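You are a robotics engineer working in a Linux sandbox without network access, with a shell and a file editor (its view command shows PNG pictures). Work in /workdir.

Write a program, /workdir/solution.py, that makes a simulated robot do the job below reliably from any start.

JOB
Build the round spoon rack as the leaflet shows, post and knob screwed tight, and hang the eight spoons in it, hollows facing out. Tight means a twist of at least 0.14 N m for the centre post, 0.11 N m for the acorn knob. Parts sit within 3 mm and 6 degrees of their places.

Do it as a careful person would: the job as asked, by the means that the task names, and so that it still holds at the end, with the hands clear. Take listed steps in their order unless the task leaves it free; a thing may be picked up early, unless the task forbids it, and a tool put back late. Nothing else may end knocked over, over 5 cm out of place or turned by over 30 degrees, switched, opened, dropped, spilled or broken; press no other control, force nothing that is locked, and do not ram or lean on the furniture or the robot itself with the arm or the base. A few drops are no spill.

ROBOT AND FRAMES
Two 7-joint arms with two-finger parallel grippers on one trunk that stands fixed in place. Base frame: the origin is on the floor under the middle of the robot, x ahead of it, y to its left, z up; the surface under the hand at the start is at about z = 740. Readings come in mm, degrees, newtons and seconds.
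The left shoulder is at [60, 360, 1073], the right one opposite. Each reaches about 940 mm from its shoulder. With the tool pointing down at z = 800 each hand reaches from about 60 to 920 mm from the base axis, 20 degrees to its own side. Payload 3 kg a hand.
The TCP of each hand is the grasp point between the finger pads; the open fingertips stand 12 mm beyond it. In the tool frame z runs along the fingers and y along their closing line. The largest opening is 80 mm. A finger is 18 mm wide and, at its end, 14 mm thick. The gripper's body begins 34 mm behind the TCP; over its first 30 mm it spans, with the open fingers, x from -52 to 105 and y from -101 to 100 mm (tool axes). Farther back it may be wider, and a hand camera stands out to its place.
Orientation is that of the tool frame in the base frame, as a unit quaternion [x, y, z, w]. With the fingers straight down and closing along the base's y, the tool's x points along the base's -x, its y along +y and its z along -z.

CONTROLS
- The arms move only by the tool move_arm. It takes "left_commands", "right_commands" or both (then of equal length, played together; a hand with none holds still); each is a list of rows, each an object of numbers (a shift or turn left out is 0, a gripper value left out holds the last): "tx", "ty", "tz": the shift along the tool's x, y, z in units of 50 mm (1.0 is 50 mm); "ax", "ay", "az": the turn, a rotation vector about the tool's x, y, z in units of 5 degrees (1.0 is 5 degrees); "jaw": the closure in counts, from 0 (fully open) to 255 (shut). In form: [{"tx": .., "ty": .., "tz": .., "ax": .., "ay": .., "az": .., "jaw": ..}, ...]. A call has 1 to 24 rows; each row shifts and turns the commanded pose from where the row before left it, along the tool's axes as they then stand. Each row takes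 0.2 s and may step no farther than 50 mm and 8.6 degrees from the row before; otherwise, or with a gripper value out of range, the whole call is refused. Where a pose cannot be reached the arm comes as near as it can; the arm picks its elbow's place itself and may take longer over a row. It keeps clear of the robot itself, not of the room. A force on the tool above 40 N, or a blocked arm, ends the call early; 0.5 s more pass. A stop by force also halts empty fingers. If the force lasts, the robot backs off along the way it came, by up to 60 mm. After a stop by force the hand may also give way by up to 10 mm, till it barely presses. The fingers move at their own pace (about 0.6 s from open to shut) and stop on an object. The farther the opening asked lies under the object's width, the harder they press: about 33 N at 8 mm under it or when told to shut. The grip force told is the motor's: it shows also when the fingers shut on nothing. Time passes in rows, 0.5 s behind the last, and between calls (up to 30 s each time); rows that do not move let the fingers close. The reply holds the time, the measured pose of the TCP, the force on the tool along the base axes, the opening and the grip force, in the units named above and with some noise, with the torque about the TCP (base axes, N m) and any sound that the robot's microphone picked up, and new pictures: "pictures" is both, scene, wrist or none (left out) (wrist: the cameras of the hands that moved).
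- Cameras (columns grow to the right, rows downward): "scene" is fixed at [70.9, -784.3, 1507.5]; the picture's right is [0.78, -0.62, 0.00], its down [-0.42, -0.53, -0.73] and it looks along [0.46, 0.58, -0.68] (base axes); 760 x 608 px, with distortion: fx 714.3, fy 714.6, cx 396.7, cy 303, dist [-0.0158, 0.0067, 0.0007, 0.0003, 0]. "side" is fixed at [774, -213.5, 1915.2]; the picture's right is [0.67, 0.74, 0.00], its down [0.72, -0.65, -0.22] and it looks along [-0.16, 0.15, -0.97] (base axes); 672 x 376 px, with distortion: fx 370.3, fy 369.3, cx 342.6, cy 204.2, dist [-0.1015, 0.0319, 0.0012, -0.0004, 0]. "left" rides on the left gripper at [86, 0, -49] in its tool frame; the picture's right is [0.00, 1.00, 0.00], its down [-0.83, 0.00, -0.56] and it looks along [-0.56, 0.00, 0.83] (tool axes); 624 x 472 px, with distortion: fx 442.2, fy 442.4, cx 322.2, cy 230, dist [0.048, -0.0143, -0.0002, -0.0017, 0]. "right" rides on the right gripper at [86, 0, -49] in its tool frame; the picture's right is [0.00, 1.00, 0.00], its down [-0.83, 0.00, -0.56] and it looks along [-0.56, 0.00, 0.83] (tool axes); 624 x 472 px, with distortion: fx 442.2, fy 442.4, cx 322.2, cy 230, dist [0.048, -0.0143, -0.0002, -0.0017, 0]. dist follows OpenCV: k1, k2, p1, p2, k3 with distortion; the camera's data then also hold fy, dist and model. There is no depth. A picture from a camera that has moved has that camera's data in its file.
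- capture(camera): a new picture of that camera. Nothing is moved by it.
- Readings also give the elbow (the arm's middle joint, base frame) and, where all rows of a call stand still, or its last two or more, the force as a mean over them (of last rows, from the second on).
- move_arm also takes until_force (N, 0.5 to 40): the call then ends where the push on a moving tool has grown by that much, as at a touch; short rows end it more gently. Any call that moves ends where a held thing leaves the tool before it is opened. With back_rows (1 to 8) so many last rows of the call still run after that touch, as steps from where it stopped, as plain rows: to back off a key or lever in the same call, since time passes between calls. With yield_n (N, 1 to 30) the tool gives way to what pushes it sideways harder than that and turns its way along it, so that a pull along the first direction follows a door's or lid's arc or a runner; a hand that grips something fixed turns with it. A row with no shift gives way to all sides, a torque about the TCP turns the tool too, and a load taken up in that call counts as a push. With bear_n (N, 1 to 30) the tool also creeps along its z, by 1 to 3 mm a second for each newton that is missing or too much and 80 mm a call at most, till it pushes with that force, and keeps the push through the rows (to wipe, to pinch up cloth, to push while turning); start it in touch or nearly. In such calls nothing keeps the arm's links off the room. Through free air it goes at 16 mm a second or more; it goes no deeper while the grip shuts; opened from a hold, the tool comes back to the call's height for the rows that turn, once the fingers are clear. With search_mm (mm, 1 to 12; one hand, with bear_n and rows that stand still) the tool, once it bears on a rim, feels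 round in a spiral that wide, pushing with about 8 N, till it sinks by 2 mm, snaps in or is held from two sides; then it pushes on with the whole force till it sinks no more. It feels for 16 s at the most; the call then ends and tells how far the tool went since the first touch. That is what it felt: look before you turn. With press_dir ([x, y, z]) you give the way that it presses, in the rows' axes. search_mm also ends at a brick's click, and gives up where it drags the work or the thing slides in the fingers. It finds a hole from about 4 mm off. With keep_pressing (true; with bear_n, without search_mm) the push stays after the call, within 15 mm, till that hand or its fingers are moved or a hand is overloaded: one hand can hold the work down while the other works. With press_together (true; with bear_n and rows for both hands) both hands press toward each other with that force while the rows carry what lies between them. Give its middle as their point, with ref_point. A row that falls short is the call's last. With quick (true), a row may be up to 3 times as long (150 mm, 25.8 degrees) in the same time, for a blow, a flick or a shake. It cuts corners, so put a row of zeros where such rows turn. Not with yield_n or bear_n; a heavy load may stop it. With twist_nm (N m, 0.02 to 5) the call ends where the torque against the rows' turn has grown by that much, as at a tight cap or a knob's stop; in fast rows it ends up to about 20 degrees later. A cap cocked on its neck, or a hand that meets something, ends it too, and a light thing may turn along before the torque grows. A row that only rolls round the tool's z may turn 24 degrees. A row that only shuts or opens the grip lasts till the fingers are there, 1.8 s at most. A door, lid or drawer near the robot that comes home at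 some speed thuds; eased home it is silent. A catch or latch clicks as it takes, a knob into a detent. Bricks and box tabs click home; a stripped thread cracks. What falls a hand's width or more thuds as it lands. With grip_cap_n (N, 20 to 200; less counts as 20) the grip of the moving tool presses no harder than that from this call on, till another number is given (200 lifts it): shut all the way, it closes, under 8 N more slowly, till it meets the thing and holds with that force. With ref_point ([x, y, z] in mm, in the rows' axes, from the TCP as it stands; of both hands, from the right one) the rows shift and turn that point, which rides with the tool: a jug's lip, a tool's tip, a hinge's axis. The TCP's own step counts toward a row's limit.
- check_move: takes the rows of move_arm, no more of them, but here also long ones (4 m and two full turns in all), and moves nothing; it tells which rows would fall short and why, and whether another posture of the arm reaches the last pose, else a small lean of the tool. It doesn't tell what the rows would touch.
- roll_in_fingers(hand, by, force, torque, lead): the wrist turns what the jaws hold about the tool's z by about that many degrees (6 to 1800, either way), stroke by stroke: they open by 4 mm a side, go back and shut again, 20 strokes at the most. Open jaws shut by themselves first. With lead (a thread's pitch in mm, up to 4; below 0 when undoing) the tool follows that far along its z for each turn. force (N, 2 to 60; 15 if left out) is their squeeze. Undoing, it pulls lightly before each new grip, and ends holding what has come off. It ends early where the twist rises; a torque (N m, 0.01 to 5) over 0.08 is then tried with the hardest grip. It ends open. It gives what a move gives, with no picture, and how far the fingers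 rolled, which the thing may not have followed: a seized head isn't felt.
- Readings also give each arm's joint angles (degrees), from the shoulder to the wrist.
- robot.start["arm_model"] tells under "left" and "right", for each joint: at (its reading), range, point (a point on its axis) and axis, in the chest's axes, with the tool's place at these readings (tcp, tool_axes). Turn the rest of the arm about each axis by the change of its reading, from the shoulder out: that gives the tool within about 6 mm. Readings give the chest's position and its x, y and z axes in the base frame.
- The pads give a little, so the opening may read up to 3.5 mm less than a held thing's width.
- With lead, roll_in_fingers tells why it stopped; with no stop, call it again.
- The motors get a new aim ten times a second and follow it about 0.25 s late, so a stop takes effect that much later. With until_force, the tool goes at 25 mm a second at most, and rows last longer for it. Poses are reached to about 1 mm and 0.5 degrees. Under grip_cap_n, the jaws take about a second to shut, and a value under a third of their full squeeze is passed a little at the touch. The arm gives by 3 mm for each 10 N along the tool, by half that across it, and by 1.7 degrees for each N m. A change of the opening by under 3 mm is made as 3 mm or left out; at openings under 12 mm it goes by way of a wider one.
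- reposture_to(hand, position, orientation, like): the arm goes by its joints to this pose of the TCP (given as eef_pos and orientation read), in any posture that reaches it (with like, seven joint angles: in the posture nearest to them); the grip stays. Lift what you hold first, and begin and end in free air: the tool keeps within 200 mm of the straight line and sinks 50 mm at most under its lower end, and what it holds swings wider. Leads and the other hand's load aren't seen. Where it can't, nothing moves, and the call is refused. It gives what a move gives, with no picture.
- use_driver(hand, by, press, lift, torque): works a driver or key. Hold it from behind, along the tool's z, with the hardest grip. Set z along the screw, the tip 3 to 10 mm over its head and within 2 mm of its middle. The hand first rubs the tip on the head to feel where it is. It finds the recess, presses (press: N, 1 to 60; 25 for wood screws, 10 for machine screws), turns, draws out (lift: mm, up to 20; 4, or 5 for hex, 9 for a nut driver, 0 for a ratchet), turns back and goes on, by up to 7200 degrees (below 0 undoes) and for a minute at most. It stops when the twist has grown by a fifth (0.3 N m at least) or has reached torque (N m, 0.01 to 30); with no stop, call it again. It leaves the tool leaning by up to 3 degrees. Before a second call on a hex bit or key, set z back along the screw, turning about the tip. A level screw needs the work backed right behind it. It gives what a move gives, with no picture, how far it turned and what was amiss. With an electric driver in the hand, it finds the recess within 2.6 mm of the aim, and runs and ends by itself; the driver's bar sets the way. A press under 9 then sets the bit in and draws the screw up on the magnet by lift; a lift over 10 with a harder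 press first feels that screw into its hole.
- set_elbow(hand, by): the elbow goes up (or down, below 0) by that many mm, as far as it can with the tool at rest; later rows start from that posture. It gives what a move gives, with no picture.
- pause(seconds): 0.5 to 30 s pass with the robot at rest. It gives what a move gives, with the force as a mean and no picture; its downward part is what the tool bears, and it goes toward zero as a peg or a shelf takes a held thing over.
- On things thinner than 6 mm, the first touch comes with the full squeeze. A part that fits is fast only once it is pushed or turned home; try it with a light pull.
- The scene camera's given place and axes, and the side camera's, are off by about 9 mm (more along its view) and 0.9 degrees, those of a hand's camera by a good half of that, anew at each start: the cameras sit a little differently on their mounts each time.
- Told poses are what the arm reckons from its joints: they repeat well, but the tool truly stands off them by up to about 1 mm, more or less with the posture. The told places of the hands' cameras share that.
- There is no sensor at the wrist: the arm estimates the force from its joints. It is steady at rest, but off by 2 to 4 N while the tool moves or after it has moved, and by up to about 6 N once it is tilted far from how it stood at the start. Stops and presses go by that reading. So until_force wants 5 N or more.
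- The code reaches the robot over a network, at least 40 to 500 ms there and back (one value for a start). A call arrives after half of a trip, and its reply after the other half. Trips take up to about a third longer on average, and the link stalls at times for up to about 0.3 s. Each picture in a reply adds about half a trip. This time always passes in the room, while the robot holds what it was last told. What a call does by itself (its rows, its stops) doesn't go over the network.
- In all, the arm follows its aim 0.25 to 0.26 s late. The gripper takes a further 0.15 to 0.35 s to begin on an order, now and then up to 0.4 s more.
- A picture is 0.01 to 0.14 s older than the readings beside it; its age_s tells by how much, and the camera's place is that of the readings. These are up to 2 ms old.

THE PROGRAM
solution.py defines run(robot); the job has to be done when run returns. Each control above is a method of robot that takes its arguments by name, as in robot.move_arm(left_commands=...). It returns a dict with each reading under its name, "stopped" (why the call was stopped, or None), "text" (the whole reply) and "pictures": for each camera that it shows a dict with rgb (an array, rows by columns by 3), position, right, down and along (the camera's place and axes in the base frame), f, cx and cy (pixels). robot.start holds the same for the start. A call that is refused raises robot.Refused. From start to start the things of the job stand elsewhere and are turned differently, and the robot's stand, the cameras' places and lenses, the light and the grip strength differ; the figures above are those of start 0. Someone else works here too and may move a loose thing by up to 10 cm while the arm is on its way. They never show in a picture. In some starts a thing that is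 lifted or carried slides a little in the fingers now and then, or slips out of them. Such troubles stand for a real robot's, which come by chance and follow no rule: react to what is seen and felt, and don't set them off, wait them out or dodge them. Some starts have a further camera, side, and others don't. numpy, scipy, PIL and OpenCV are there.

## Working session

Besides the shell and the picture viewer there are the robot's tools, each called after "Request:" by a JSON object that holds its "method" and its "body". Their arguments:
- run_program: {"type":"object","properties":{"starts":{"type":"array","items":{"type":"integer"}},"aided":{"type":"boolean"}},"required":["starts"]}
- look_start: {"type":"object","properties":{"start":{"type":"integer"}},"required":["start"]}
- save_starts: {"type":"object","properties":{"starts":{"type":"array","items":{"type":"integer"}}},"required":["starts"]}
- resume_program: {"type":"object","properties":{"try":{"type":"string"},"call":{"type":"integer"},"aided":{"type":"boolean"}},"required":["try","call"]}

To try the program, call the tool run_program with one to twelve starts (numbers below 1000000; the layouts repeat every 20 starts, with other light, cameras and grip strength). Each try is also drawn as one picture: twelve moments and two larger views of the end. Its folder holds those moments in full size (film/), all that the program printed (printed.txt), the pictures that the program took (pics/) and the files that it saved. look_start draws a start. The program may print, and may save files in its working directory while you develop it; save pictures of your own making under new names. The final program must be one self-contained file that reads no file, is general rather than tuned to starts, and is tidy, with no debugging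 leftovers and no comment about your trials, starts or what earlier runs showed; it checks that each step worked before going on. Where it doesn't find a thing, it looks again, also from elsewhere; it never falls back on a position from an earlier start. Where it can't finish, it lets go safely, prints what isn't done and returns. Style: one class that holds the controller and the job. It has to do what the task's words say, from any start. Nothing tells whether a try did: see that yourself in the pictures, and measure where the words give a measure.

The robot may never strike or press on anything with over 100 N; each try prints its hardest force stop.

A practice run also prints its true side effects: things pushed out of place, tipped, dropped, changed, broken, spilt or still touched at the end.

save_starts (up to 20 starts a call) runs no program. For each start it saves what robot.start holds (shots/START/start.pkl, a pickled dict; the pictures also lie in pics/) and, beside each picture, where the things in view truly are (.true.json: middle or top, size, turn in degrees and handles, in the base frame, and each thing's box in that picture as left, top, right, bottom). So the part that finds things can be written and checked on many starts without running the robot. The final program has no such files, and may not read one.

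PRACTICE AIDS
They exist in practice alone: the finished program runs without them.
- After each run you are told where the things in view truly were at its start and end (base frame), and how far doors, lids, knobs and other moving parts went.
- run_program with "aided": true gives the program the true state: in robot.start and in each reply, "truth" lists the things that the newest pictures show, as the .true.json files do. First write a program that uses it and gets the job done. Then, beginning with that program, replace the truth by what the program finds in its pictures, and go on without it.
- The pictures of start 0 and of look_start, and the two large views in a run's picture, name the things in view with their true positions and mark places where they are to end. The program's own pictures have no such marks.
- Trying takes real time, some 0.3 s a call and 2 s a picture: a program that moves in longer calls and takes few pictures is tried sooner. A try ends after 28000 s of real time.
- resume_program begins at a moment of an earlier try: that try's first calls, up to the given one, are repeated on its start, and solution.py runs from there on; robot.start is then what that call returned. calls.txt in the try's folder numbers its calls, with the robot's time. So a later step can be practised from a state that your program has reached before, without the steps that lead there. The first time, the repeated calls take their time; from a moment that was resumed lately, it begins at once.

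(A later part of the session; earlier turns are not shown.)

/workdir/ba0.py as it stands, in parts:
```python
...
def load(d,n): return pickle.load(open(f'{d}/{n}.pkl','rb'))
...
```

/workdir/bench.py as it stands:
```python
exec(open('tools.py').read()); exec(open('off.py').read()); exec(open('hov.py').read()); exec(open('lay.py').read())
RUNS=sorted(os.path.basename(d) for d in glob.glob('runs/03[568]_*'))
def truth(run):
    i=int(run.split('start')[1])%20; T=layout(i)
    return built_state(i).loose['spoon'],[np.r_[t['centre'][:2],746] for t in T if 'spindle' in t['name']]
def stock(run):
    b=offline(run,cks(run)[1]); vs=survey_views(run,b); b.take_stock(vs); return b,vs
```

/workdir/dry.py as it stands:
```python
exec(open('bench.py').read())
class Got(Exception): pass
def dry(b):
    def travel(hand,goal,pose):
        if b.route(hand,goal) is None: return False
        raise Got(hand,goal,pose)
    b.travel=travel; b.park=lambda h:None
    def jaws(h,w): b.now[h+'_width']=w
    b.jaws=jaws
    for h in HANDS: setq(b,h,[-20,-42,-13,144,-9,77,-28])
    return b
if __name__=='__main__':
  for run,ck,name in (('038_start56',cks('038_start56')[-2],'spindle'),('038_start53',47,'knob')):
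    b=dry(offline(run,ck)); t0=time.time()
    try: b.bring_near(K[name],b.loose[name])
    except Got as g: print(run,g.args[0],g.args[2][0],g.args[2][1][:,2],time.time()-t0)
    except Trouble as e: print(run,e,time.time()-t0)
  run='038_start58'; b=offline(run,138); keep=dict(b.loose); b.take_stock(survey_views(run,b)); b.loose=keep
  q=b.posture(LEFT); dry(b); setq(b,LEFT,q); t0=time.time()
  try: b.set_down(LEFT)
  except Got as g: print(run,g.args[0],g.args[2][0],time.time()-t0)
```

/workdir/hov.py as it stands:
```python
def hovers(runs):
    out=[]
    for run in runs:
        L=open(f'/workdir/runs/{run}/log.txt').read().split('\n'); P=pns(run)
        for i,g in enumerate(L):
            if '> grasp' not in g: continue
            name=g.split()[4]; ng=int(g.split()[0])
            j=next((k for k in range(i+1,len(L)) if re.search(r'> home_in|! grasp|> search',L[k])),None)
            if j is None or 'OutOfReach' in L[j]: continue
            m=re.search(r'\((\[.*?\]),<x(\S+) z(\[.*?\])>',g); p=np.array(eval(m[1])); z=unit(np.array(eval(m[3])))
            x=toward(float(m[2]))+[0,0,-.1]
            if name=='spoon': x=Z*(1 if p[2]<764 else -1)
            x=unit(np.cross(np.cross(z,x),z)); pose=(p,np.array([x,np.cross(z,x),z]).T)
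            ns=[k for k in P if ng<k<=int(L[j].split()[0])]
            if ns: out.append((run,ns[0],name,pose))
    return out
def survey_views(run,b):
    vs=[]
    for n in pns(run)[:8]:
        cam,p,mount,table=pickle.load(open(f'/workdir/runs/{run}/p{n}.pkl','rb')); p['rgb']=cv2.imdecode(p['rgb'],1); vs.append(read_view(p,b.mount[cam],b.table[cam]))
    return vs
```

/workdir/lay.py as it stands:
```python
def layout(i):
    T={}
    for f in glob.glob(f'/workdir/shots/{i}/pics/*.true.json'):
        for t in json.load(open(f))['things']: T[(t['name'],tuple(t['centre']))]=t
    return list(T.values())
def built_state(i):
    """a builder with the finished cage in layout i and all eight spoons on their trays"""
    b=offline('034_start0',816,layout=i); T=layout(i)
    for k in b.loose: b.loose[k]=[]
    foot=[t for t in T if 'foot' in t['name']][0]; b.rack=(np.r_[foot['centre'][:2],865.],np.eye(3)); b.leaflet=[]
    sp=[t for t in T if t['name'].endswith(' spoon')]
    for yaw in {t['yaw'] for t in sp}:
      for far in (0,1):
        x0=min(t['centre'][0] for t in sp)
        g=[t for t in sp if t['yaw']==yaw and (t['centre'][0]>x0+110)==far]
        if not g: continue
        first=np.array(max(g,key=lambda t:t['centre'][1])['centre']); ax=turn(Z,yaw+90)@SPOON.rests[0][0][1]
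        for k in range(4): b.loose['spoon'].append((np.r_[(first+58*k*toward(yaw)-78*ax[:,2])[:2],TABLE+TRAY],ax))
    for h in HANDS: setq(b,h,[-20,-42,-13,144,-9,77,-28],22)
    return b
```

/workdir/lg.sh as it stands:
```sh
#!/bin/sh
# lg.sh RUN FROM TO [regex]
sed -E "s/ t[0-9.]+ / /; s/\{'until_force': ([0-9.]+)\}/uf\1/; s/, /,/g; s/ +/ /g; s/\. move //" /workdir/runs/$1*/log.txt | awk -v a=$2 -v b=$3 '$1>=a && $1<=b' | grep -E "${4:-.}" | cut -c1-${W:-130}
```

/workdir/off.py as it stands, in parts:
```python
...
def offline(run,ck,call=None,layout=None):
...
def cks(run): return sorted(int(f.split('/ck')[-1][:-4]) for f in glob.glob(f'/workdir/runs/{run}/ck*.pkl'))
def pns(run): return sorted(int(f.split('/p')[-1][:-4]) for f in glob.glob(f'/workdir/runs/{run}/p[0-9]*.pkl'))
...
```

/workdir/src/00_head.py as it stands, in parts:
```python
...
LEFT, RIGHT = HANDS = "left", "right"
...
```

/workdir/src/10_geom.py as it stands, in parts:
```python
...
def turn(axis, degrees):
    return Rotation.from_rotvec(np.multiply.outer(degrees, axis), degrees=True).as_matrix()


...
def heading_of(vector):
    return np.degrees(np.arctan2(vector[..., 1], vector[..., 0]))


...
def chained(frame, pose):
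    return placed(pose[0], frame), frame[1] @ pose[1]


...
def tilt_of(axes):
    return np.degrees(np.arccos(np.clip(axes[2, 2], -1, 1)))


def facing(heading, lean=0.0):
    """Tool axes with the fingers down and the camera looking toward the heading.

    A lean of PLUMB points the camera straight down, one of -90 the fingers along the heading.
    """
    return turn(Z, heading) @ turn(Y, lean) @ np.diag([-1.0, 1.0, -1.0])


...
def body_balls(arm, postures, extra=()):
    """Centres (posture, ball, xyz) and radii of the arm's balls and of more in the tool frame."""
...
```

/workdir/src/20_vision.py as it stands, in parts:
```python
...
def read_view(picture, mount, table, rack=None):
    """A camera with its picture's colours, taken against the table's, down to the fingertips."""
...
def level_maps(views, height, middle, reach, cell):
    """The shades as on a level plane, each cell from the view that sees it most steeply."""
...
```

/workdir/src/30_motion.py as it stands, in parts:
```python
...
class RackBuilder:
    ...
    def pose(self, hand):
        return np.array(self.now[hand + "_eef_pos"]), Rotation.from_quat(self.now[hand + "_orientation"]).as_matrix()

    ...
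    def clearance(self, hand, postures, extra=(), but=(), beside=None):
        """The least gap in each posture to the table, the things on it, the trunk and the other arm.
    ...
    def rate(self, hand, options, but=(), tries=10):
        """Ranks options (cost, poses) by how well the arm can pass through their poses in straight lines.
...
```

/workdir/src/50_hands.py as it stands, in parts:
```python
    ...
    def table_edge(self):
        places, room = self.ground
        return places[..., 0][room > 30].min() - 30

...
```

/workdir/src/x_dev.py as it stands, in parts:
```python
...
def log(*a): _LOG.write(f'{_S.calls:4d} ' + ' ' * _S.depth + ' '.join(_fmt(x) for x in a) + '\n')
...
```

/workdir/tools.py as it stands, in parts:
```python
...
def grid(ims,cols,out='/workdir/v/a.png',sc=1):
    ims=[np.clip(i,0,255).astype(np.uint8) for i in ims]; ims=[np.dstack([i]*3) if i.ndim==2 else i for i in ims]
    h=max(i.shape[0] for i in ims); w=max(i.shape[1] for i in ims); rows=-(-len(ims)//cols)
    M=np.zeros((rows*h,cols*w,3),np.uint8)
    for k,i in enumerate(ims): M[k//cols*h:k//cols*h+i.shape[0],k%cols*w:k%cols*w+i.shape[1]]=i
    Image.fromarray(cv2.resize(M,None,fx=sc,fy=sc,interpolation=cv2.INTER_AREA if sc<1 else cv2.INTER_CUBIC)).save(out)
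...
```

```bash
cd /workdir; cp -r src old/src_047; W=190 ./lg.sh 047_start42 740 800 | grep -v "^[0-9]* wall" | cut -c1-170 | head -60
```

```text
 740 . repo l [484.9,147.6,858.8] F[0.8,0.7,0.8] Tz-0.03 w10.3 q[7,26,10,118,25,72,-58] 
 741 . repo l [436.6,100.1,915.5] F[0.6,1.1,0.1] Tz-0.14 w10.3 q[4,32,6,121,61,101,-155] 
 741 < present = -130
 742 > see_load left view742
 742 < see_load = {pose=([435.4,97.5,846.3],<x49.4 z[-0.0,1.3,57.3]>) marks=1 outline=0.92 worth=1.02}
 743 . repo r [524.7,-301.1,1133.8] F[-1.4,-0.2,-0.1] Tz0.37 w56.6 q[6,-16,4,126,-8,70,-101] 
 744 . repo r [435.1,102.6,1051.9] F[-1.3,-0.1,2.1] Tz-0.05 w56.6 q[29,10,24,109,-6,63,-174] 
 745 r [435.0,101.9,1022.3] F[-1.3,0.4,2.4] Tz0.09 w56.6 q[29,12,24,111,-7,59,-174] 
 745 > home_in right [0.0,0.0,0.0] [435.4,100.5,979.8] <x49.4 z[0.0,-1.3,-57.3]> (10,0)
 746 r [434.6,101.1,989.5] F[-2.8,0.5,3.6] Tz0.35 w56.6 q[29,14,24,113,-8,55,-173] uf14 
 747 r [435.8,99.8,979.8] F[-1.6,-0.6,-0.2] Tz0.19 w56.6 q[29,15,24,114,-9,53,-173] uf14 
 747 < home_in = [435.7,100.7,979.8]
 747 > close_on right spoon ([435.4,97.5,846.3],<x49.4 z[-0.0,1.3,57.3]>) 133.50 36
 748 r [435.7,100.0,979.9] F[-1.7,-0.4,-0.1] Tz0.18 w34.6 q[29,15,24,114,-9,53,-173] 
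 749 l [436.5,100.0,915.4] F[0.4,1.4,-0.4] Tz-0.08 w32.3 q[4,32,6,121,61,101,-155] 
 750 l [493.9,169.0,915.0] F[0.0,0.0,1.3] Tz-0.18 w32.3 q[-2,38,3,110,55,109,-153] 
 751 . repo l [329.6,560.2,1150.5] F[-0.4,0.3,-1.0] Tz0.02 w32.3 q[-21,-42,-12,144,-8,77,-28] 
 751 > come_over ((0,([442.0,-161.2,785.0],<x-127.7 z[0.0,0.0,57.3]>),0),(0,([502.6,-177.7,785.0],<x-82.7 z[0.0,0.0,57.3]>),0),(0,([557.1,-146.5,785.0],<x-37.7 z[0.0,0.0,
 752 . repo r [619.0,-126.7,1132.8] F[-0.8,1.0,0.5] Tz0.15 w34.6 q[22,9,2,98,-2,74,-140] 
 753 . repo r [592.7,-173.3,1050.0] F[-0.3,0.3,0.7] Tz0.32 w34.6 q[20,4,-1,117,0,59,-123] 
 753 < come_over = 2
 753 > fit_in ([0.0,82.0,-80.0],<x90.0 z[0.0,0.0,57.3]>) 0 92.00 8
 754 r [557.1,-146.3,1029.0] F[0.0,0.7,1.2] Tz0.05 w34.6 q[22,2,1,123,0,55,-119] 
 754 > check_rack
 755 < check_rack = view755
 755 > see_load right view755
 755 < see_load = {pose=([562.7,-141.9,893.3],<x-34.7 z[-2.3,-2.1,57.2]>) marks=4 outline=0.90 worth=1.30}
 755 > insert ([557.6,-145.5,785.0],<x-37.6 z[0.0,0.0,57.3]>) 0 92.00 8 [0.0,0.0,0.0]
 755 > home_in right [1.7,-7.1,135.6] [557.6,-145.5,877.0] <x-40.6 z[-2.4,-2.1,-57.2]> (11,7,3)
 756 r [557.8,-143.9,1023.5] F[-0.6,0.1,1.4] Tz0.04 w34.6 q[22,4,2,121,-1,59,-115] uf14 
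 757 r [556.9,-145.2,1020.0] F[-1.4,0.4,1.4] Tz0.17 w34.6 q[22,4,2,121,-1,58,-115] uf14 
 758 r [557.0,-145.5,1015.6] F[-2.0,1.2,2.2] Tz0.26 w34.6 q[22,4,2,122,-1,57,-115] uf14 
 758 < home_in = [557.0,-145.3,1012.8]
 758 > lower right [557.0,-145.3,920.8] 8
 759 r [557.3,-145.0,920.8] F[-1.7,-0.2,3.1] Tz0.25 w34.6 q[27,12,-3,126,0,44,-116] uf8 STOP stopped in row 20 (right hand): the force on the tool changed by as much as w
 760 r [557.3,-145.0,921.0] F[-2.5,0.2,3.0] Tz0.22 w34.6 q[27,12,-3,126,0,45,-116] 
 760 < lower = 0.17
 760 < insert = 0.17
 760 < fit_in = 0.17
 760 > let_go right 55 spare=11
 761 r [557.0,-146.0,920.9] F[-2.6,0.3,1.9] Tz0.16 w45.2 q[27,12,-3,126,0,44,-116] 
 762 r [557.0,-145.5,975.7] F[-2.1,0.3,0.9] Tz-0.07 w45.2 q[27,7,-3,124,-1,52,-115] 
 763 hung 0.75 ([-1.2,-1.3,-1.4],<x0.6 z[0.2,0.1,57.3]>)
 763 < attempt = True
 763 wall 2280 cpu 177 {'reposture_to': 448,'capture': 136,'move_arm': 1271}
 763 > attempt hang_spoon
 763 > hang_spoon
 763 > fetch spoon
 763 > pick spoon
 764 . repo r [504.6,-406.7,1091.3] F[-0.8,1.5,1.3] Tz0.07 w45.2 q[4,-18,-9,134,-5,64,-72] 
 765 . repo r [330.0,-559.8,1149.7] F[-1.5,0.0,1.4] Tz0.21 w45.2 q[-22,-42,-11,144,-8,77,-29] 
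 765 > grasp left spoon ([250.6,188.8,757.5],<x138.4 z[55.9,-12.6,0.0]>) ((0.00,<x167.2 z[0.0,0.0,-57.3]>),(2.40,<x167.2 z[2.6,11.6,-56.0]>),(2.40,<x167.2 z[-2.6,-11.6,-5
 766 l [330.2,559.7,1150.1] F[0.0,0.5,-0.1] Tz0.08 w22.4 q[-21,-42,-12,144,-8,77,-28] 
 767 . repo l [433.2,355.3,995.5] F[-0.9,-0.2,-0.7] Tz0.02 w22.4 q[1,-22,0,153,0,54,-7] 
 768 . repo l [333.5,170.1,843.6] F[0.3,0.6,0.7] Tz0.07 w22.4 q[17,-3,18,162,9,30,14] 
 770 l [332.2,170.6,814.5] F[0.2,0.5,0.6] Tz0.09 w22.4 q[17,4,17,162,6,24,16] 
 770 > home_in left [0.0,0.0,0.0] [323.5,172.7,760.0] <x167.1 z[-9.7,2.2,-56.4]> (14,6)
 771 l [323.7,172.6,774.4] F[0.4,0.6,0.8] Tz0.15 w22.4 q[23,12,11,162,5,16,16] uf14 
 772 l [323.6,172.6,766.1] F[0.2,0.6,0.6] Tz0.04 w22.4 q[24,14,10,161,4,14,16] uf14 
 772 < home_in = [323.3,173.0,760.0]
```

```bash
cd /workdir && W=190 ./lg.sh 047_start44 1225 1271 '>|!|DROP|<|repo' | cut -c1-170 | head -40
```

```text
1226 . repo l [627.0,50.2,1124.0] F[2.2,-1.4,0.8] Tz0.07 w32.2 q[21,23,8,78,2,88,28] 
1228 . repo l [463.5,50.5,1141.4] F[1.8,-1.5,1.1] Tz-0.06 w32.2 q[20,10,11,95,16,105,32] 
1230 . repo l [577.1,123.0,1022.7] F[1.2,-1.7,-0.7] Tz-0.01 w32.2 q[13,6,11,118,-1,56,-55] 
1232 . repo l [514.1,404.9,1116.9] F[1.5,-1.5,0.5] Tz0.04 w32.2 q[-1,-18,-2,131,-6,66,-41] 
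1233 . repo l [330.2,560.0,1150.1] F[3.1,0.0,0.7] Tz0.05 w32.2 q[-19,-42,-14,144,-9,77,-27] 
1234 . repo r [463.7,-199.4,1141.5] F[1.7,0.5,-2.8] Tz0.03 w12.0 q[12,-1,5,107,10,106,17] 
1236 . repo r [626.2,-199.7,1123.4] F[0.1,-1.0,-0.6] Tz-0.12 w12.0 q[11,12,4,94,2,84,15] 
1238 . repo r [627.4,-518.7,1123.9] F[1.3,1.1,-0.9] Tz-0.26 w12.0 q[-7,12,-8,94,-1,84,-15] 
1240 . repo r [464.0,-520.1,1141.1] F[1.3,2.2,-1.9] Tz0.23 w12.0 q[-7,-1,-9,107,-10,106,-16] 
1242 . repo r [577.5,-151.6,1021.8] F[0.2,0.2,-0.3] Tz-0.37 w12.0 q[11,5,11,120,-1,55,-57] 
1244 . repo r [462.3,-14.2,1021.9] F[0.3,0.7,0.8] Tz-0.22 w12.0 q[22,0,18,126,0,54,41] 
1245 > take_stock (view1223,view1225,view1227,view1229,view1231,view1235,view1237,view1239..)
1246 . repo r [497.9,-342.2,1109.5] F[-0.5,0.1,0.3] Tz-0.18 w12.0 q[1,-21,3,135,-4,65,6] 
1247 . repo r [329.4,-559.3,1149.5] F[0.7,-0.3,0.4] Tz-0.27 w12.0 q[-20,-42,-13,144,-9,77,-28] 
1247 > grasp left spoon ([503.9,74.4,757.5],<x-58.8 z[-49.7,28.6,0.0]>) ((0.00,<x-29.9 z[0.0,0.0,-57.3]>),(2.40,<x-29.9 z[-5.9,-10.3,-56.0]>),(2.40,<x-29.9 z[5.9,10.3,-56
1249 . repo l [494.0,412.1,1003.9] F[2.1,-1.0,0.6] Tz-0.01 w22.2 q[-10,-16,8,148,-20,44,-90] 
1250 . repo l [430.8,116.4,843.8] F[0.7,-0.2,-0.5] Tz0.05 w22.2 q[-5,10,32,153,-32,10,-153] 
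1252 > home_in left [0.0,0.0,0.0] [441.9,109.5,755.3] <x-28.7 z[8.7,-4.8,-56.4]> (14,6)
1254 < home_in = [442.0,110.1,755.3]
1255 > close_on left spoon ([502.8,76.1,744.1],<x0.9 z[-49.9,27.3,7.1]>) 70 11 1.50
1258 < pick = True
1258 > hand_over
1259 > present
1259 ! present OutOfReach the hands find no place to pass the spoon
1259 ! hand_over OutOfReach the hands find no place to pass the spoon
1259 ! fetch OutOfReach the hands find no place to pass the spoon
1259 ! hang_spoon OutOfReach the hands find no place to pass the spoon
1259 > back_off
1260 < attempt = False
1260 wall 3605 cpu 367 {'reposture_to': 952,'capture': 234,'move_arm': 1754}
1260 > attempt hang_spoon
1260 > hang_spoon
1260 > fetch spoon
1260 > hand_over
1261 > present
1261 ! present OutOfReach the hands find no place to pass the spoon
1261 ! hand_over OutOfReach the hands find no place to pass the spoon
1261 ! fetch OutOfReach the hands find no place to pass the spoon
1261 ! hang_spoon OutOfReach the hands find no place to pass the spoon
1261 > back_off
```

```bash
cd /workdir && W=170 ./lg.sh 047_start42 773 794 '>|!|<|repo' | grep -v back_off | head -24; cat > t.py <<'EOF'
exec(open('dry.py').read().split("if __name__")[0])
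for run in ('047_start42','047_start44'):
    ck=cks(run)[-4]; b=offline(run,ck); held=b.held[LEFT]; print(run,ck,b.rack[0],b.table_edge(),held.pose,b.arm[RIGHT].low,b.arm[RIGHT].high)
    edge, options, takes = b.table_edge(), [], []
    for inward, y, z, heading in product((70, 140, 210, 280), (0, 100, 200, 300), (915, 960), (-130, -105, -80)):
        axes = turn(Z, heading_of((facing(heading, -90) @ held.pose[1])[:, 0])) @ held.pose[1].T
        place = np.array([edge + inward, y, z])
        options.append(((z - 915) / 30 + max(0, 210 - inward) / 25, [(place, axes), (place - 90 * axes[:, 2], axes)]))
        takes.append((heading, chained((place, axes), held.pose)))
    best=b.rate(LEFT, options, but=(RIGHT,), tries=10); print(len(best))
    ways = [(cost, b.takes(held.shape, *takes[number])[0][1]) for cost, number, _ in best]
    if ways:
      r=b.rate(RIGHT, ways, but=(LEFT,)); print(len(r))
      for c,rank,q in r[:12]: print(round(c,1),options[best[rank][1]][1][0][0],takes[best[rank][1]][0],best[rank][2].round(),q.round(),b.clearance(RIGHT,q[None],beside=best[rank][2]))
EOF
python3 t.py
```

```text
 773 > close_on left spoon ([255.3,188.4,757.5],<x138.2 z[55.9,-12.8,0.0]>) 70 11 1.50
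 776 < pick = True
 776 > hand_over
 777 > present
 777 ! present OutOfReach the hands find no place to pass the spoon
 777 ! hand_over OutOfReach the hands find no place to pass the spoon
 777 ! fetch OutOfReach the hands find no place to pass the spoon
 777 ! hang_spoon OutOfReach the hands find no place to pass the spoon
 777 < attempt = False
 777 wall 2307 cpu 180 {'reposture_to': 456,'capture': 137,'move_arm': 1287}
 777 > attempt hang_spoon
 777 > hang_spoon
 777 > fetch spoon
 777 > hand_over
 778 > present
 778 REFUSED reposture_to it found no way there; nothing moved
 779 . repo l [395.2,134.8,851.1] F[0.3,0.9,-0.2] Tz0.05 w10.3 q[10,15,12,137,32,62,-64] 
 780 . repo l [505.9,99.9,960.4] F[0.3,0.3,-0.2] Tz-0.17 w10.3 q[1,29,9,111,56,98,-144] 
 780 < present = -130
 781 > see_load left view781
 781 < see_load = {pose=([504.4,97.5,889.7],<x50.2 z[1.5,3.0,57.2]>) marks=1 outline=0.87 worth=0.97}
 781 ! hand_over OutOfReach the right hand finds no way to [ 508. 104. 1023.]
 781 ! fetch OutOfReach the right hand finds no way to [ 508. 104. 1023.]
 781 ! hang_spoon OutOfReach the right hand finds no way to [ 508. 104. 1023.]
047_start42 784 [492.67 -95.44 865.  ] 226.0 (array([69.08,  0.37, 15.33]), array([[ 0.23,  0.01, -0.97],
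       [-0.  , -1.  , -0.01],
       [-0.97,  0.01, -0.23]])) [-164.  -99. -164.    6. -164.  -33. -209.] [164.  99. 164. 174. 164. 179. 119.]
84
29
3.7 [436. 100. 915.] -130 [   7.   24.    5.  125.   58.   91. -152.] [  16.   11.   36.  110.   -8.   61. -174.] [0.64]
4.2 [506. 100. 915.] -130 [   5.   33.    5.  110.   56.   94. -147.] [   5.   24.   48.   98.  -19.   67. -172.] [-0.]
5.0 [436. 200. 915.] -130 [   1.   23.   -1.  126.   48.   97. -156.] [  17.   33.   50.   88.  -26.   71. -159.] [-8.83]
5.1 [436. 100. 960.] -130 [   4.   19.    8.  126.   57.   93. -148.] [  19.    9.   34.  106.   -5.   67. -176.] [0.87]
5.4 [506. 200. 915.] -130 [  -5.   32.    5.  112.   47.   99. -151.] [  16.   44.   54.   74.  -35.   79. -162.] [-10.3]
5.7 [506. 100. 960.] -130 [   0.   28.   10.  112.   55.   96. -143.] [   4.   22.   49.   94.  -17.   72. -173.] [3.93]
6.3 [436. 200. 960.] -130 [  -1.   18.    1.  127.   48.  100. -153.] [  21.   29.   46.   84.  -21.   76. -162.] [-12.49]
6.5 [436.   0. 960.] -130 [  16.   22.    7.  121.   66.   88. -144.] [  43.   -5.    1.  121.    0.   64. -186.] [9.41]
7.0 [506. 200. 960.] -130 [   3.   27.   -4.  112.   50.  105. -150.] [  18.   43.   54.   68.  -33.   84. -163.] [-17.31]
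7.2 [436. 300. 915.] -130 [ -10.   25.   -2.  123.   38.  102. -160.] [  38.   52.   44.   54.  -33.   85. -158.] [-14.51]
7.5 [436. 300. 915.] -105 [  -9.   17.   -8.  137.   56.   93. -159.] [  32.   59.   63.   53.  -50.   90. -178.] [-2.5]
7.6 [366. 200. 915.] -130 [  -4.   15.    4.  140.   48.   92. -160.] [  22.   23.   45.   99.  -18.   66. -158.] [-1.41]
047_start44 1263 [601.22 -13.92 865.  ] 330.0 (array([65.14,  0.18, 25.54]), array([[ 0.3 , -0.02, -0.95],
       [-0.07, -1.  , -0.  ],
       [-0.95,  0.07, -0.3 ]])) [-164.  -99. -164.    6. -164.  -33. -209.] [164.  99. 164. 174. 164. 179. 119.]
76
15
7.8 [540. 200. 915.] -130 [ -14.   35.   15.  106.   42.   95. -146.] [  15.   50.   59.   67.  -42.   83. -167.] [-4.17]
8.2 [610. 200. 915.] -130 [ -15.   47.   19.   88.   39.   99. -138.] [  30.   61.   47.   35.  -40.   93. -180.] [1.19]
9.1 [540. 200. 960.] -130 [  -6.   30.    7.  106.   46.  101. -145.] [  19.   47.   54.   61.  -36.   87. -170.] [-10.93]
9.5 [470. 200. 915.] -130 [  -8.   25.    8.  121.   45.   93. -152.] [  14.   37.   53.   84.  -30.   74. -164.] [-6.26]
10.4 [400. 100. 915.] -130 [  -7.   19.   21.  134.   55.   82. -151.] [  31.    5.   23.  116.   -2.   60. -179.] [7.03]
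11.2 [470. 200. 960.] -130 [ -18.   21.   19.  122.   44.   95. -148.] [  14.   37.   56.   79.  -30.   80. -165.] [-5.7]
11.3 [400. 200. 915.] -130 [ -14.   17.   15.  135.   45.   89. -156.] [  19.   26.   47.   96.  -20.   67. -163.] [-0.31]
11.5 [470. 300. 915.] -105 [ -22.   18.    7.  133.   54.   87. -154.] [  34.   63.   65.   43.  -54.   94. -187.] [1.55]
11.7 [470. 300. 915.] -130 [ -15.   26.    5.  118.   37.  100. -157.] [  39.   56.   44.   45.  -35.   89. -166.] [-14.58]
12.4 [400. 100. 960.] -130 [ -13.   13.   27.  134.   55.   86. -147.] [  26.    3.   28.  112.   -1.   66. -180.] [4.12]
12.6 [400. 300. 915.] -130 [ -17.   18.    5.  132.   36.   96. -161.] [  35.   45.   45.   66.  -31.   80. -158.] [-6.82]
13.0 [470. 100. 960.] -130 [  -3.   21.   15.  121.   53.   90. -144.] [  -1.   16.   55.  102.  -14.   70. -177.] [2.5]
```

```bash
cd /workdir && cat >> t.py <<'EOF'
      for c,rank,q in r[:4]:
        (A,),ra=body_balls(b.arm[RIGHT],q[None]); (B,),rb=body_balls(b.arm[LEFT],best[rank][2][None]); D=cdist(A,B)-ra[:,None]-rb
        for k in np.argsort(D.ravel())[:3]:
            i,j=np.unravel_index(k,D.shape); print('   ',round(D[i,j]),'R',i,b.arm[RIGHT].link[i],ra[i],A[i].round(),'L',j,b.arm[LEFT].link[j],rb[j],B[j].round())
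EOF
python3 t.py | grep "^   "
```

```text
       [-0.  , -1.  , -0.01],
       [-0.97,  0.01, -0.23]])) [-164.  -99. -164.    6. -164.  -33. -209.] [164.  99. 164. 174. 164. 179. 119.]
    1 R 50 6 21.0 [ 496.  173. 1109.] L 9 4 50.0 [ 527.  229. 1140.]
    14 R 50 6 21.0 [ 496.  173. 1109.] L 10 4 58.0 [ 567.  219. 1072.]
    28 R 51 6 12.0 [ 480.  154. 1130.] L 9 4 50.0 [ 527.  229. 1140.]
    0 R 50 6 21.0 [ 566.  173. 1109.] L 9 4 50.0 [ 583.  236. 1137.]
    11 R 50 6 21.0 [ 566.  173. 1109.] L 10 4 58.0 [ 629.  225. 1073.]
    27 R 51 6 12.0 [ 550.  154. 1130.] L 9 4 50.0 [ 583.  236. 1137.]
    -9 R 50 6 21.0 [ 496.  273. 1109.] L 9 4 50.0 [ 533.  313. 1138.]
    18 R 50 6 21.0 [ 496.  273. 1109.] L 10 4 58.0 [ 574.  314. 1069.]
    18 R 51 6 12.0 [ 480.  254. 1130.] L 9 4 50.0 [ 533.  313. 1138.]
    1 R 50 6 21.0 [ 496.  173. 1154.] L 9 4 50.0 [ 516.  236. 1183.]
    11 R 50 6 21.0 [ 496.  173. 1154.] L 10 4 58.0 [ 560.  224. 1118.]
    28 R 51 6 12.0 [ 480.  154. 1175.] L 9 4 50.0 [ 516.  236. 1183.]
       [-0.07, -1.  , -0.  ],
       [-0.95,  0.07, -0.3 ]])) [-164.  -99. -164.    6. -164.  -33. -209.] [164.  99. 164. 174. 164. 179. 119.]
    -4 R 50 6 21.0 [ 591.  272. 1110.] L 9 4 50.0 [ 602.  328. 1145.]
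    3 R 50 6 21.0 [ 591.  272. 1110.] L 10 4 58.0 [ 653.  319. 1085.]
    19 R 51 6 12.0 [ 576.  251. 1131.] L 9 4 50.0 [ 602.  328. 1145.]
    1 R 50 6 21.0 [ 661.  272. 1110.] L 10 4 58.0 [ 712.  329. 1085.]
    3 R 50 6 21.0 [ 661.  272. 1110.] L 9 4 50.0 [ 652.  339. 1138.]
    26 R 51 6 12.0 [ 646.  251. 1131.] L 9 4 50.0 [ 652.  339. 1138.]
    -11 R 50 6 21.0 [ 591.  272. 1155.] L 9 4 50.0 [ 596.  323. 1187.]
    3 R 50 6 21.0 [ 591.  272. 1155.] L 10 4 58.0 [ 652.  320. 1130.]
    13 R 51 6 12.0 [ 576.  251. 1176.] L 9 4 50.0 [ 596.  323. 1187.]
    -6 R 50 6 21.0 [ 521.  272. 1110.] L 9 4 50.0 [ 549.  315. 1149.]
    8 R 50 6 21.0 [ 521.  272. 1110.] L 10 4 58.0 [ 593.  311. 1083.]
    17 R 51 6 12.0 [ 506.  251. 1131.] L 9 4 50.0 [ 549.  315. 1149.]
```

```bash
cd /workdir && cat > tr.py <<'EOF'
import pickle,glob,sys,re
def truths(run,name,a=0,b=99999):
    T={}
    for f in sorted(glob.glob(f'/workdir/runs/{run}/truth*.pkl'),key=lambda f:int(re.findall(r'truth(\d+)',f)[0])):
        n=int(re.findall(r'truth(\d+)',f)[0])
        if a<=n<=b:
            t=pickle.load(open(f,'rb')); t=t['things'] if isinstance(t,dict) else t
            for x in t:
                if name in x['name']: T.setdefault((tuple(round(v) for v in x['centre']),x.get('yaw'),str(x.get('size'))),[]).append(n)
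    return T
if __name__=='__main__':
    for k,v in truths(sys.argv[1],sys.argv[2],*map(int,sys.argv[3:])).items(): print(k,v[0],v[-1],len(v))
EOF
python3 - <<'EOF'
import pickle,glob
t=pickle.load(open(sorted(glob.glob('/workdir/runs/047_start41/truth*.pkl'))[0],'rb')); print(str(t)[:700])
EOF
grep -h DROP runs/047_start4[137]/log.txt runs/047_start53/log.txt; python3 tr.py 047_start41 knob; echo; python3 tr.py 047_start47 post; echo;  python3 tr.py 047_start53 post
```

```text
[{'name': 'spoon rack foot', 'centre': [470.0, -24.0, 819.0], 'size': [130.0, 130.0, 159.0], 'yaw': -86.0, 'tilt': 0, 'foot_top_z': [740.0, 899.0]}, {'name': 'large spoon wheel', 'centre': [524.0, -319.0, 753.0], 'size': [196.0, 196.0, 26.0], 'yaw': 176.0, 'tilt': 0, 'foot_top_z': [740.0, 766.0]}, {'name': 'small crown wheel', 'centre': [364.0, -527.0, 751.0], 'size': [126.0, 126.0, 22.0], 'yaw': 109.0, 'tilt': 0, 'foot_top_z': [740.0, 762.0]}, {'name': 'boxwood spindle', 'centre': [301.0, -222.0, 784.0], 'size': [13.0, 13.0, 76.0], 'yaw': -93.0, 'tilt': 0, 'foot_top_z': [746.0, 822.0]}, {'name': 'boxwood spindle', 'centre': [299.0, -264.0, 784.0], 'size': [13.0, 13.0, 76.0], 'yaw': -93.0, '
  88        DROP knob right travel (605.70,-114.00,894.90)
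  71        DROP knob right travel (493.40,-18.00,874.30)
 152        DROP post right travel (458.90,29.30,857.50)
 423     DROP spindle right travel (550.40,-213.30,982.10)
 487     DROP spindle right travel (543.10,-187.90,973.10)
 528       DROP spindle right lift (438.10,-306.60,884.30)
 651         DROP spindle left travel (504.70,5.60,822.30)
  60         DROP knob left lift (309.90,-135.60,829.60)
  97         DROP knob left travel (391.60,46.80,839.60)
 140        DROP post right travel (456.40,129.10,883.40)
```

```bash
cd /workdir && cat >> bench.py <<'EOF'
def sweeps(run):
    out=[]; cur=None
    ps=pns(run)
    for l in open(f'/workdir/runs/{run}/log.txt'):
        m=re.match(r'\s*(\d+)\s+> take_stock \(view(\d+)',l)
        if m: out.append([p for p in ps if int(m[2])<=p<=int(m[1])][:11])
    return out
def state(run,call): return offline(run,max(c for c in cks(run) if c<=call),call)
def mosaic(run,ns,c=(520,-50),r=(330,700),S=0.7,z=750):
    b=offline(run,cks(run)[-1]); vs=[]; rack=offline(run,max(k for k in cks(run) if k<=ns[0])).rack
    for n in ns:
        cam,p,mount,table=pickle.load(open(f'/workdir/runs/{run}/p{n}.pkl','rb')); p['rgb']=cv2.imdecode(p['rgb'],1)
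        v=read_view(p,b.mount[cam],b.table[cam],rack); v.shades={k:np.float32(p['rgb'][:v.colour.shape[0],:,i]) for i,k in enumerate('rgb')}; vs.append(v)
    pl,m=level_maps(vs,z,np.array([*c[:2],0.]),r,1/S)
    im=np.dstack([m[k] for k in 'rgb'])[::-1,::-1]; return np.uint8(255*(im/255)**.7)
def views_of(run,ns,b):
    out=[]
    for n in ns:
        cam,p,mount,table=pickle.load(open(f'/workdir/runs/{run}/p{n}.pkl','rb')); p['rgb']=cv2.imdecode(p['rgb'],1); p['n']=n
        out.append(read_view(p,b.mount[cam],b.table[cam],b.rack))
    return out
EOF
cat > t.py <<'EOF'
exec(open('bench.py').read())
ims=[mosaic(r,sweeps(r)[-1],S=0.55) for r in ('047_start41','047_start43','047_start45','047_start47','047_start53','047_start46')]
grid(ims,2)
EOF
python3 t.py
```

```text
(no output)
```

View /workdir/v/a.png

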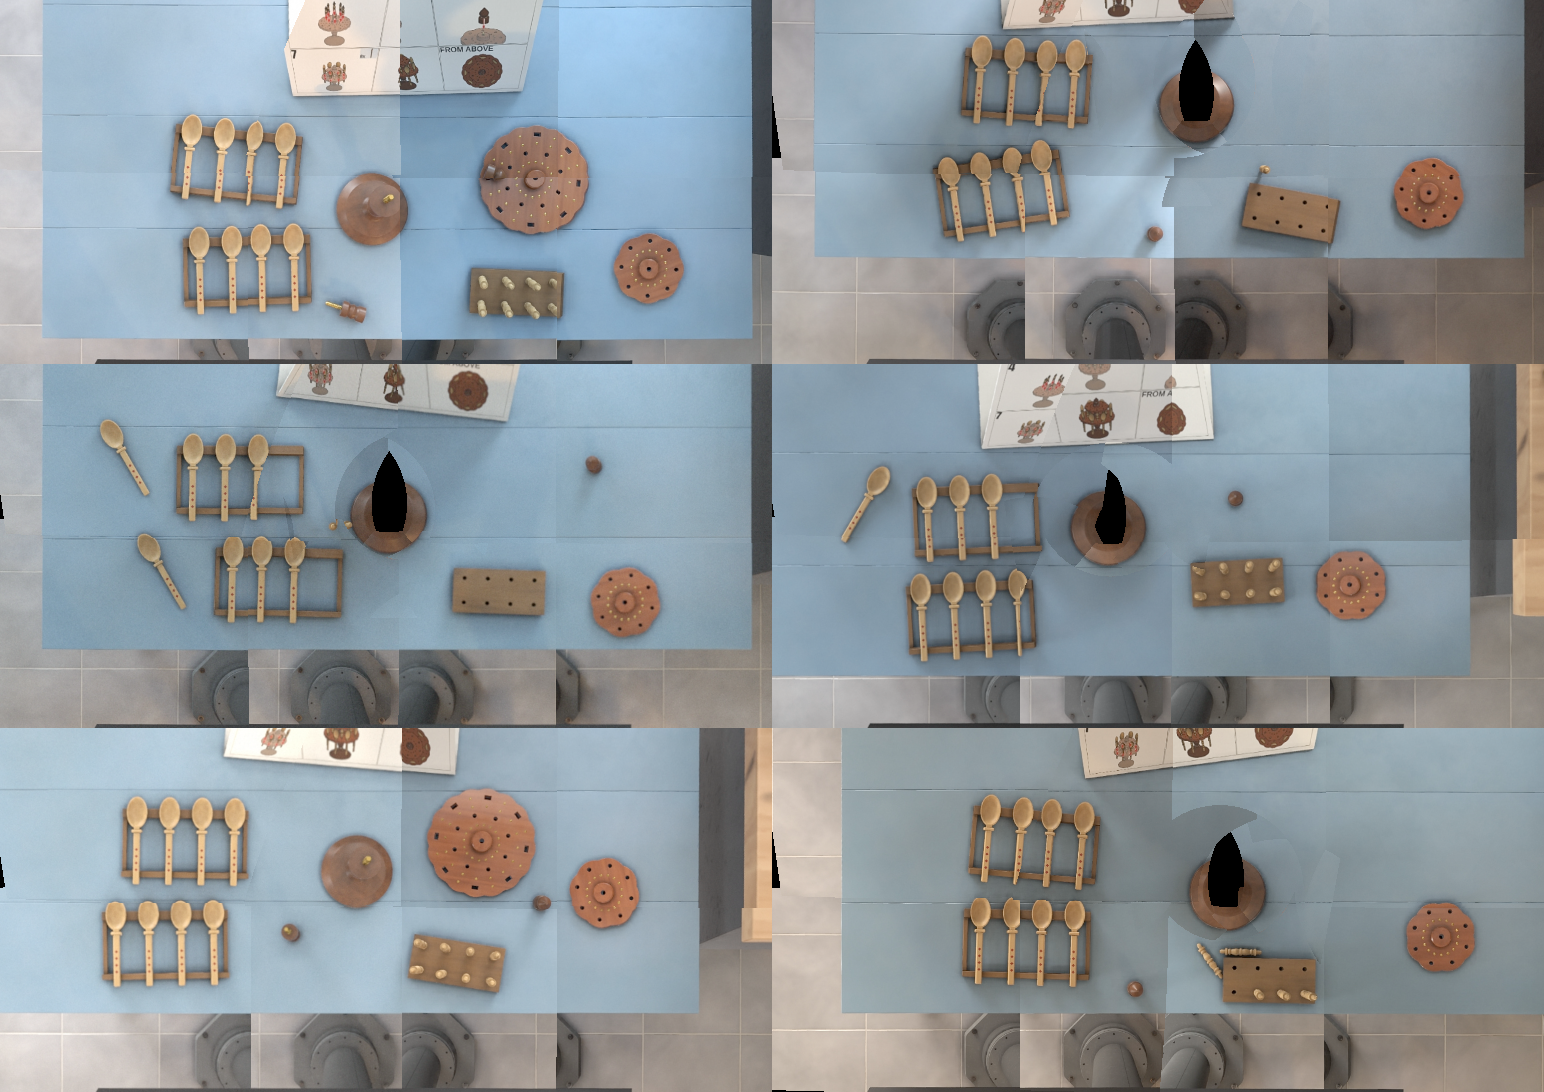

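```bash
cd /workdir && W=150 ./lg.sh 047_start47 40 260 '> (grasp|put_down|close_on|search|mount|start|bring|upend|hand_over)|! (grasp|hand|put)|DROP' | head -50; python3 - <<'EOF'
exec(open('/workdir/bench.py').read())
run='047_start47'
for c in cks(run)[:7]:
    b=offline(run,c); print(c,[(k,[ (p[0].round().tolist(),round(tilt_of(p[1]))) for p in b.loose[k]]) for k in ('post','knob')])
EOF
```

```text
 48 > mount_wheel
 48 > upend knob
 48 > grasp left knob ([307.5,-132.6,756.0],<x-45.6 z[-39.7,40.5,-8.0]>) ((0.00,<x-45.6 z[0.0,0.0,-57.3]>),(2.40,<x-45.6 z[-8.5,-8.3,-56.0]>),(2.40,<x
 56 > close_on left knob ([307.6,-133.1,756.0],<x-45.6 z[-39.7,40.5,-8.0]>) 3 28 1.50
 60 DROP knob left lift (309.90,-135.60,829.60)
 60 ! grasp Trouble the knob slipped out of the left hand
 61 > mount_wheel
 61 > upend knob
 61 > search knob right anywhere=True
 81 > grasp left knob ([376.6,-97.0,756.0],<x131.3 z[37.5,-42.6,-8.0]>) ((0.00,<x131.3 z[0.0,0.0,-57.3]>),(2.40,<x131.3 z[8.9,7.9,-56.0]>),(2.40,<x131
 90 > close_on left knob ([377.1,-98.2,756.0],<x131.0 z[37.2,-42.9,-8.0]>) 3 28 1.50
 93 > hand_over
 97 DROP knob left travel (391.60,46.80,839.60)
 97 ! hand_over Trouble the knob slipped out of the left hand
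 98 > mount_wheel
 98 > upend knob
 98 > search knob right anywhere=True
 118 > grasp left knob ([358.6,10.3,756.0],<x174.3 z[56.5,-5.6,-8.0]>) ((0.00,<x174.3 z[0.0,0.0,-57.3]>),(2.40,<x174.3 z[1.2,11.9,-56.0]>),(2.40,<x174
 126 > close_on left knob ([358.6,9.2,756.0],<x175.1 z[56.5,-4.8,-8.0]>) 3 28 1.50
 129 > hand_over
 137 > close_on right knob ([487.1,97.1,912.3],<x-104.9 z[0.1,-0.2,57.3]>) 30.00 28
 141 > put_down right [388.0,-100.0,740.0] ((1.50,740.00,<x45.0 z[0.0,0.0,57.3]>),(1.00,740.00,<x90.0 z[0.0,0.0,57.3]>),(0.50,740.00,<x135.0 z[-0.0,0.
 148 > upend post
 148 > search post right anywhere=True
 168 > bring_near spoon (([497.9,191.1,757.5],<x153.7 z[57.2,2.6,0.0]>))
 169 > grasp left spoon ([497.9,191.1,757.5],<x153.7 z[57.2,2.6,0.0]>) ((0.00,<x-177.4 z[0.0,0.0,-57.3]>),(2.40,<x-177.4 z[-0.5,11.9,-56.0]>),(2.40,<x
 177 > close_on left spoon ([497.3,190.2,757.5],<x153.7 z[57.2,2.6,0.0]>) 70 11 1.50
 180 > put_down left [480.0,60.0,740.0] ((1.50,751.00,<x31.1 z[-28.6,-49.6,0.0]>),(1.00,751.00,<x61.1 z[-0.0,-57.3,0.0]>),(0.50,751.00,<x91.1 z[28.7,-
 188 > search foot right
 193 > grasp right wheel ([624.2,-333.8,740.0],<x6.1 z[0.0,0.0,57.3]>) ((0.32,<x-151.4 z[0.0,0.0,-57.3]>),(0.82,<x-106.4 z[0.0,0.0,-57.3]>),(1.32,<x-6
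 201 > close_on right wheel ([623.5,-334.6,740.0],<x6.1 z[0.0,0.0,57.3]>) 26 36 1.50
 214 > start_thread post
 214 > upend post
 214 > grasp right post ([606.5,-189.8,740.0],<x0.0 z[0.0,0.0,57.3]>) ((0.25,<x-157.5 z[0.0,0.0,-57.3]>),(0.75,<x-112.5 z[0.0,0.0,-57.3]>),(1.25,<x-67
 219 > search post right [606.5,-189.8,763.8]
 247 ! grasp Trouble the post is not where it was
 247 > start_thread post
 247 > upend post
 247 > grasp right post ([606.5,-190.0,740.0],<x0.0 z[0.0,0.0,57.3]>) ((0.25,<x-157.5 z[0.0,0.0,-57.3]>),(0.75,<x-112.5 z[0.0,0.0,-57.3]>),(1.25,<x-67
 251 > search post right [606.5,-190.0,763.8]
0 [('post', []), ('knob', [])]
48 [('post', [([345.0, -22.0, 754.0], 90)]), ('knob', [([308.0, -133.0, 756.0], 98)])]
61 [('post', [([345.0, -22.0, 754.0], 90)]), ('knob', [])]
98 [('post', [([345.0, -22.0, 754.0], 90)]), ('knob', [])]
214 [('post', [([607.0, -190.0, 740.0], 0)]), ('knob', [([484.0, -262.0, 740.0], 0)])]
247 [('post', [([607.0, -190.0, 740.0], 0)]), ('knob', [([422.0, -125.0, 740.0], 0)])]
279 [('post', [([607.0, -190.0, 740.0], 0)]), ('knob', [([484.0, -262.0, 740.0], 0)])]
```

```bash
cd /workdir && cat > t.py <<'EOF'
exec(open('bench.py').read())
ims=[mosaic(r,sweeps(r)[-1],c=(560,130),r=(260,380),S=1.0) for r in ('047_start49','047_start50','047_start58','047_start44')]
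grid(ims,2)
EOF
python3 t.py; for r in 49 50 58; do echo == $r; W=175 ./lg.sh 047_start$r 0 9999 '> (grasp|put_down|search|set_rack|close_on)|! (grasp|hand_o|put)|DROP|STOP.*' | grep -v "uf[68] \|uf20\|uf16" | sed -E 's/\(\([0-9].*//; s/F\[.*STOP//' | tail -14; done
```

```text
== 49
1542 > grasp left spoon ([519.1,-62.6,742.7],<x-89.7 z[-0.3,57.2,2.7]>) 
1549 l [519.9,7.4,767.3]  stopped in row 3 (left hand): the force on the tool changed by as much as was asked; t
1549 ! grasp Trouble the left hand met something on its way down
1550 > grasp left spoon ([558.1,-71.4,742.7],<x22.3 z[-52.9,-21.8,2.7]>) 
1551 ! grasp OutOfReach the left hand finds no way to [493. -98. 754.]
1551 > grasp left spoon ([519.3,-62.2,742.7],<x-89.8 z[-0.2,57.2,2.7]>) 
1552 ! grasp OutOfReach the left hand finds no way to [519. 8. 754.]
1552 > grasp left spoon ([558.1,-71.4,742.7],<x22.3 z[-52.9,-21.8,2.7]>) 
1553 ! grasp OutOfReach the left hand finds no way to [493. -98. 754.]
1555 > grasp right spoon ([558.1,-71.4,742.7],<x22.3 z[-52.9,-21.8,2.7]>) 
1556 ! grasp OutOfReach the right hand finds no way to [493. -98. 754.]
1556 > grasp left spoon ([519.3,-62.2,742.7],<x-89.8 z[-0.2,57.2,2.7]>) 
1563 l [519.8,6.9,767.3]  stopped in row 3 (left hand): the force on the tool changed by as much as was asked; t
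1563 ! grasp Trouble the left hand met something on its way down
== 50
1176 l [536.8,143.3,763.3]  stopped in row 3 (left hand): the force on the tool changed by as much as was asked
1176 > close_on left spoon ([527.7,74.1,742.7],<x-97.5 z[7.4,56.8,2.7]>) 70 11 1.50
1178 ! grasp Trouble the left hand missed the spoon
1179 > grasp left spoon ([527.7,74.1,742.7],<x-97.5 z[7.4,56.8,2.7]>) 
1186 > close_on left spoon ([527.6,74.1,742.7],<x-97.5 z[7.4,56.8,2.7]>) 70 11 1.50
1193 DROP spoon left travel (460.50,157.50,808.70)
1193 ! hand_over Trouble the spoon slipped out of the left hand
1194 > search spoon right anywhere=True
1220 > grasp left spoon ([447.0,69.4,757.5],<x-162.7 z[39.7,41.3,0.0]>) 
1221 ! grasp OutOfReach the left hand finds no way to [496. 120. 760.]
1221 > grasp left spoon ([569.6,295.4,757.5],<x149.0 z[57.3,-2.2,0.0]>) 
1229 > close_on left spoon ([570.2,296.2,757.5],<x148.9 z[57.3,-2.2,0.0]>) 70 11 1.50
1236 DROP spoon left travel (587.00,266.00,802.50)
1236 ! hand_over Trouble the spoon slipped out of the left hand
== 58
 811 ! grasp OutOfReach the left hand finds no way to [529. 24. 754.]
 811 > grasp left spindle ([375.1,242.6,750.4],<x105.7 z[17.0,-54.3,-6.8]>) 
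 817 l [381.4,225.7,767.0]  stopped in row 2 (left hand): the force on the tool changed by as much as was asked;
 817 ! grasp Trouble the left hand met something on its way down
 818 > grasp left spindle ([533.9,41.2,746.5],<x-106.5 z[-16.3,-54.9,0.0]>) 
 819 ! grasp OutOfReach the left hand finds no way to [529. 24. 754.]
 819 > grasp left spindle ([375.3,242.8,750.6],<x109.1 z[17.4,-54.2,-6.8]>) 
 825 l [381.2,225.3,766.8]  stopped in row 3 (left hand): the force on the tool changed by as much as was asked;
 825 ! grasp Trouble the left hand met something on its way down
 826 > grasp left spindle ([533.9,41.2,746.5],<x-106.5 z[-16.3,-54.9,0.0]>) 
 827 ! grasp OutOfReach the left hand finds no way to [529. 24. 754.]
 827 > grasp left spindle ([375.1,242.2,749.6],<x120.3 z[17.6,-54.1,-6.8]>) 
 832 l [380.0,226.4,773.0]  stopped in row 10 (left hand): the force on the tool changed by as much as was asked
 832 ! grasp Trouble the left hand met something on its way down
```

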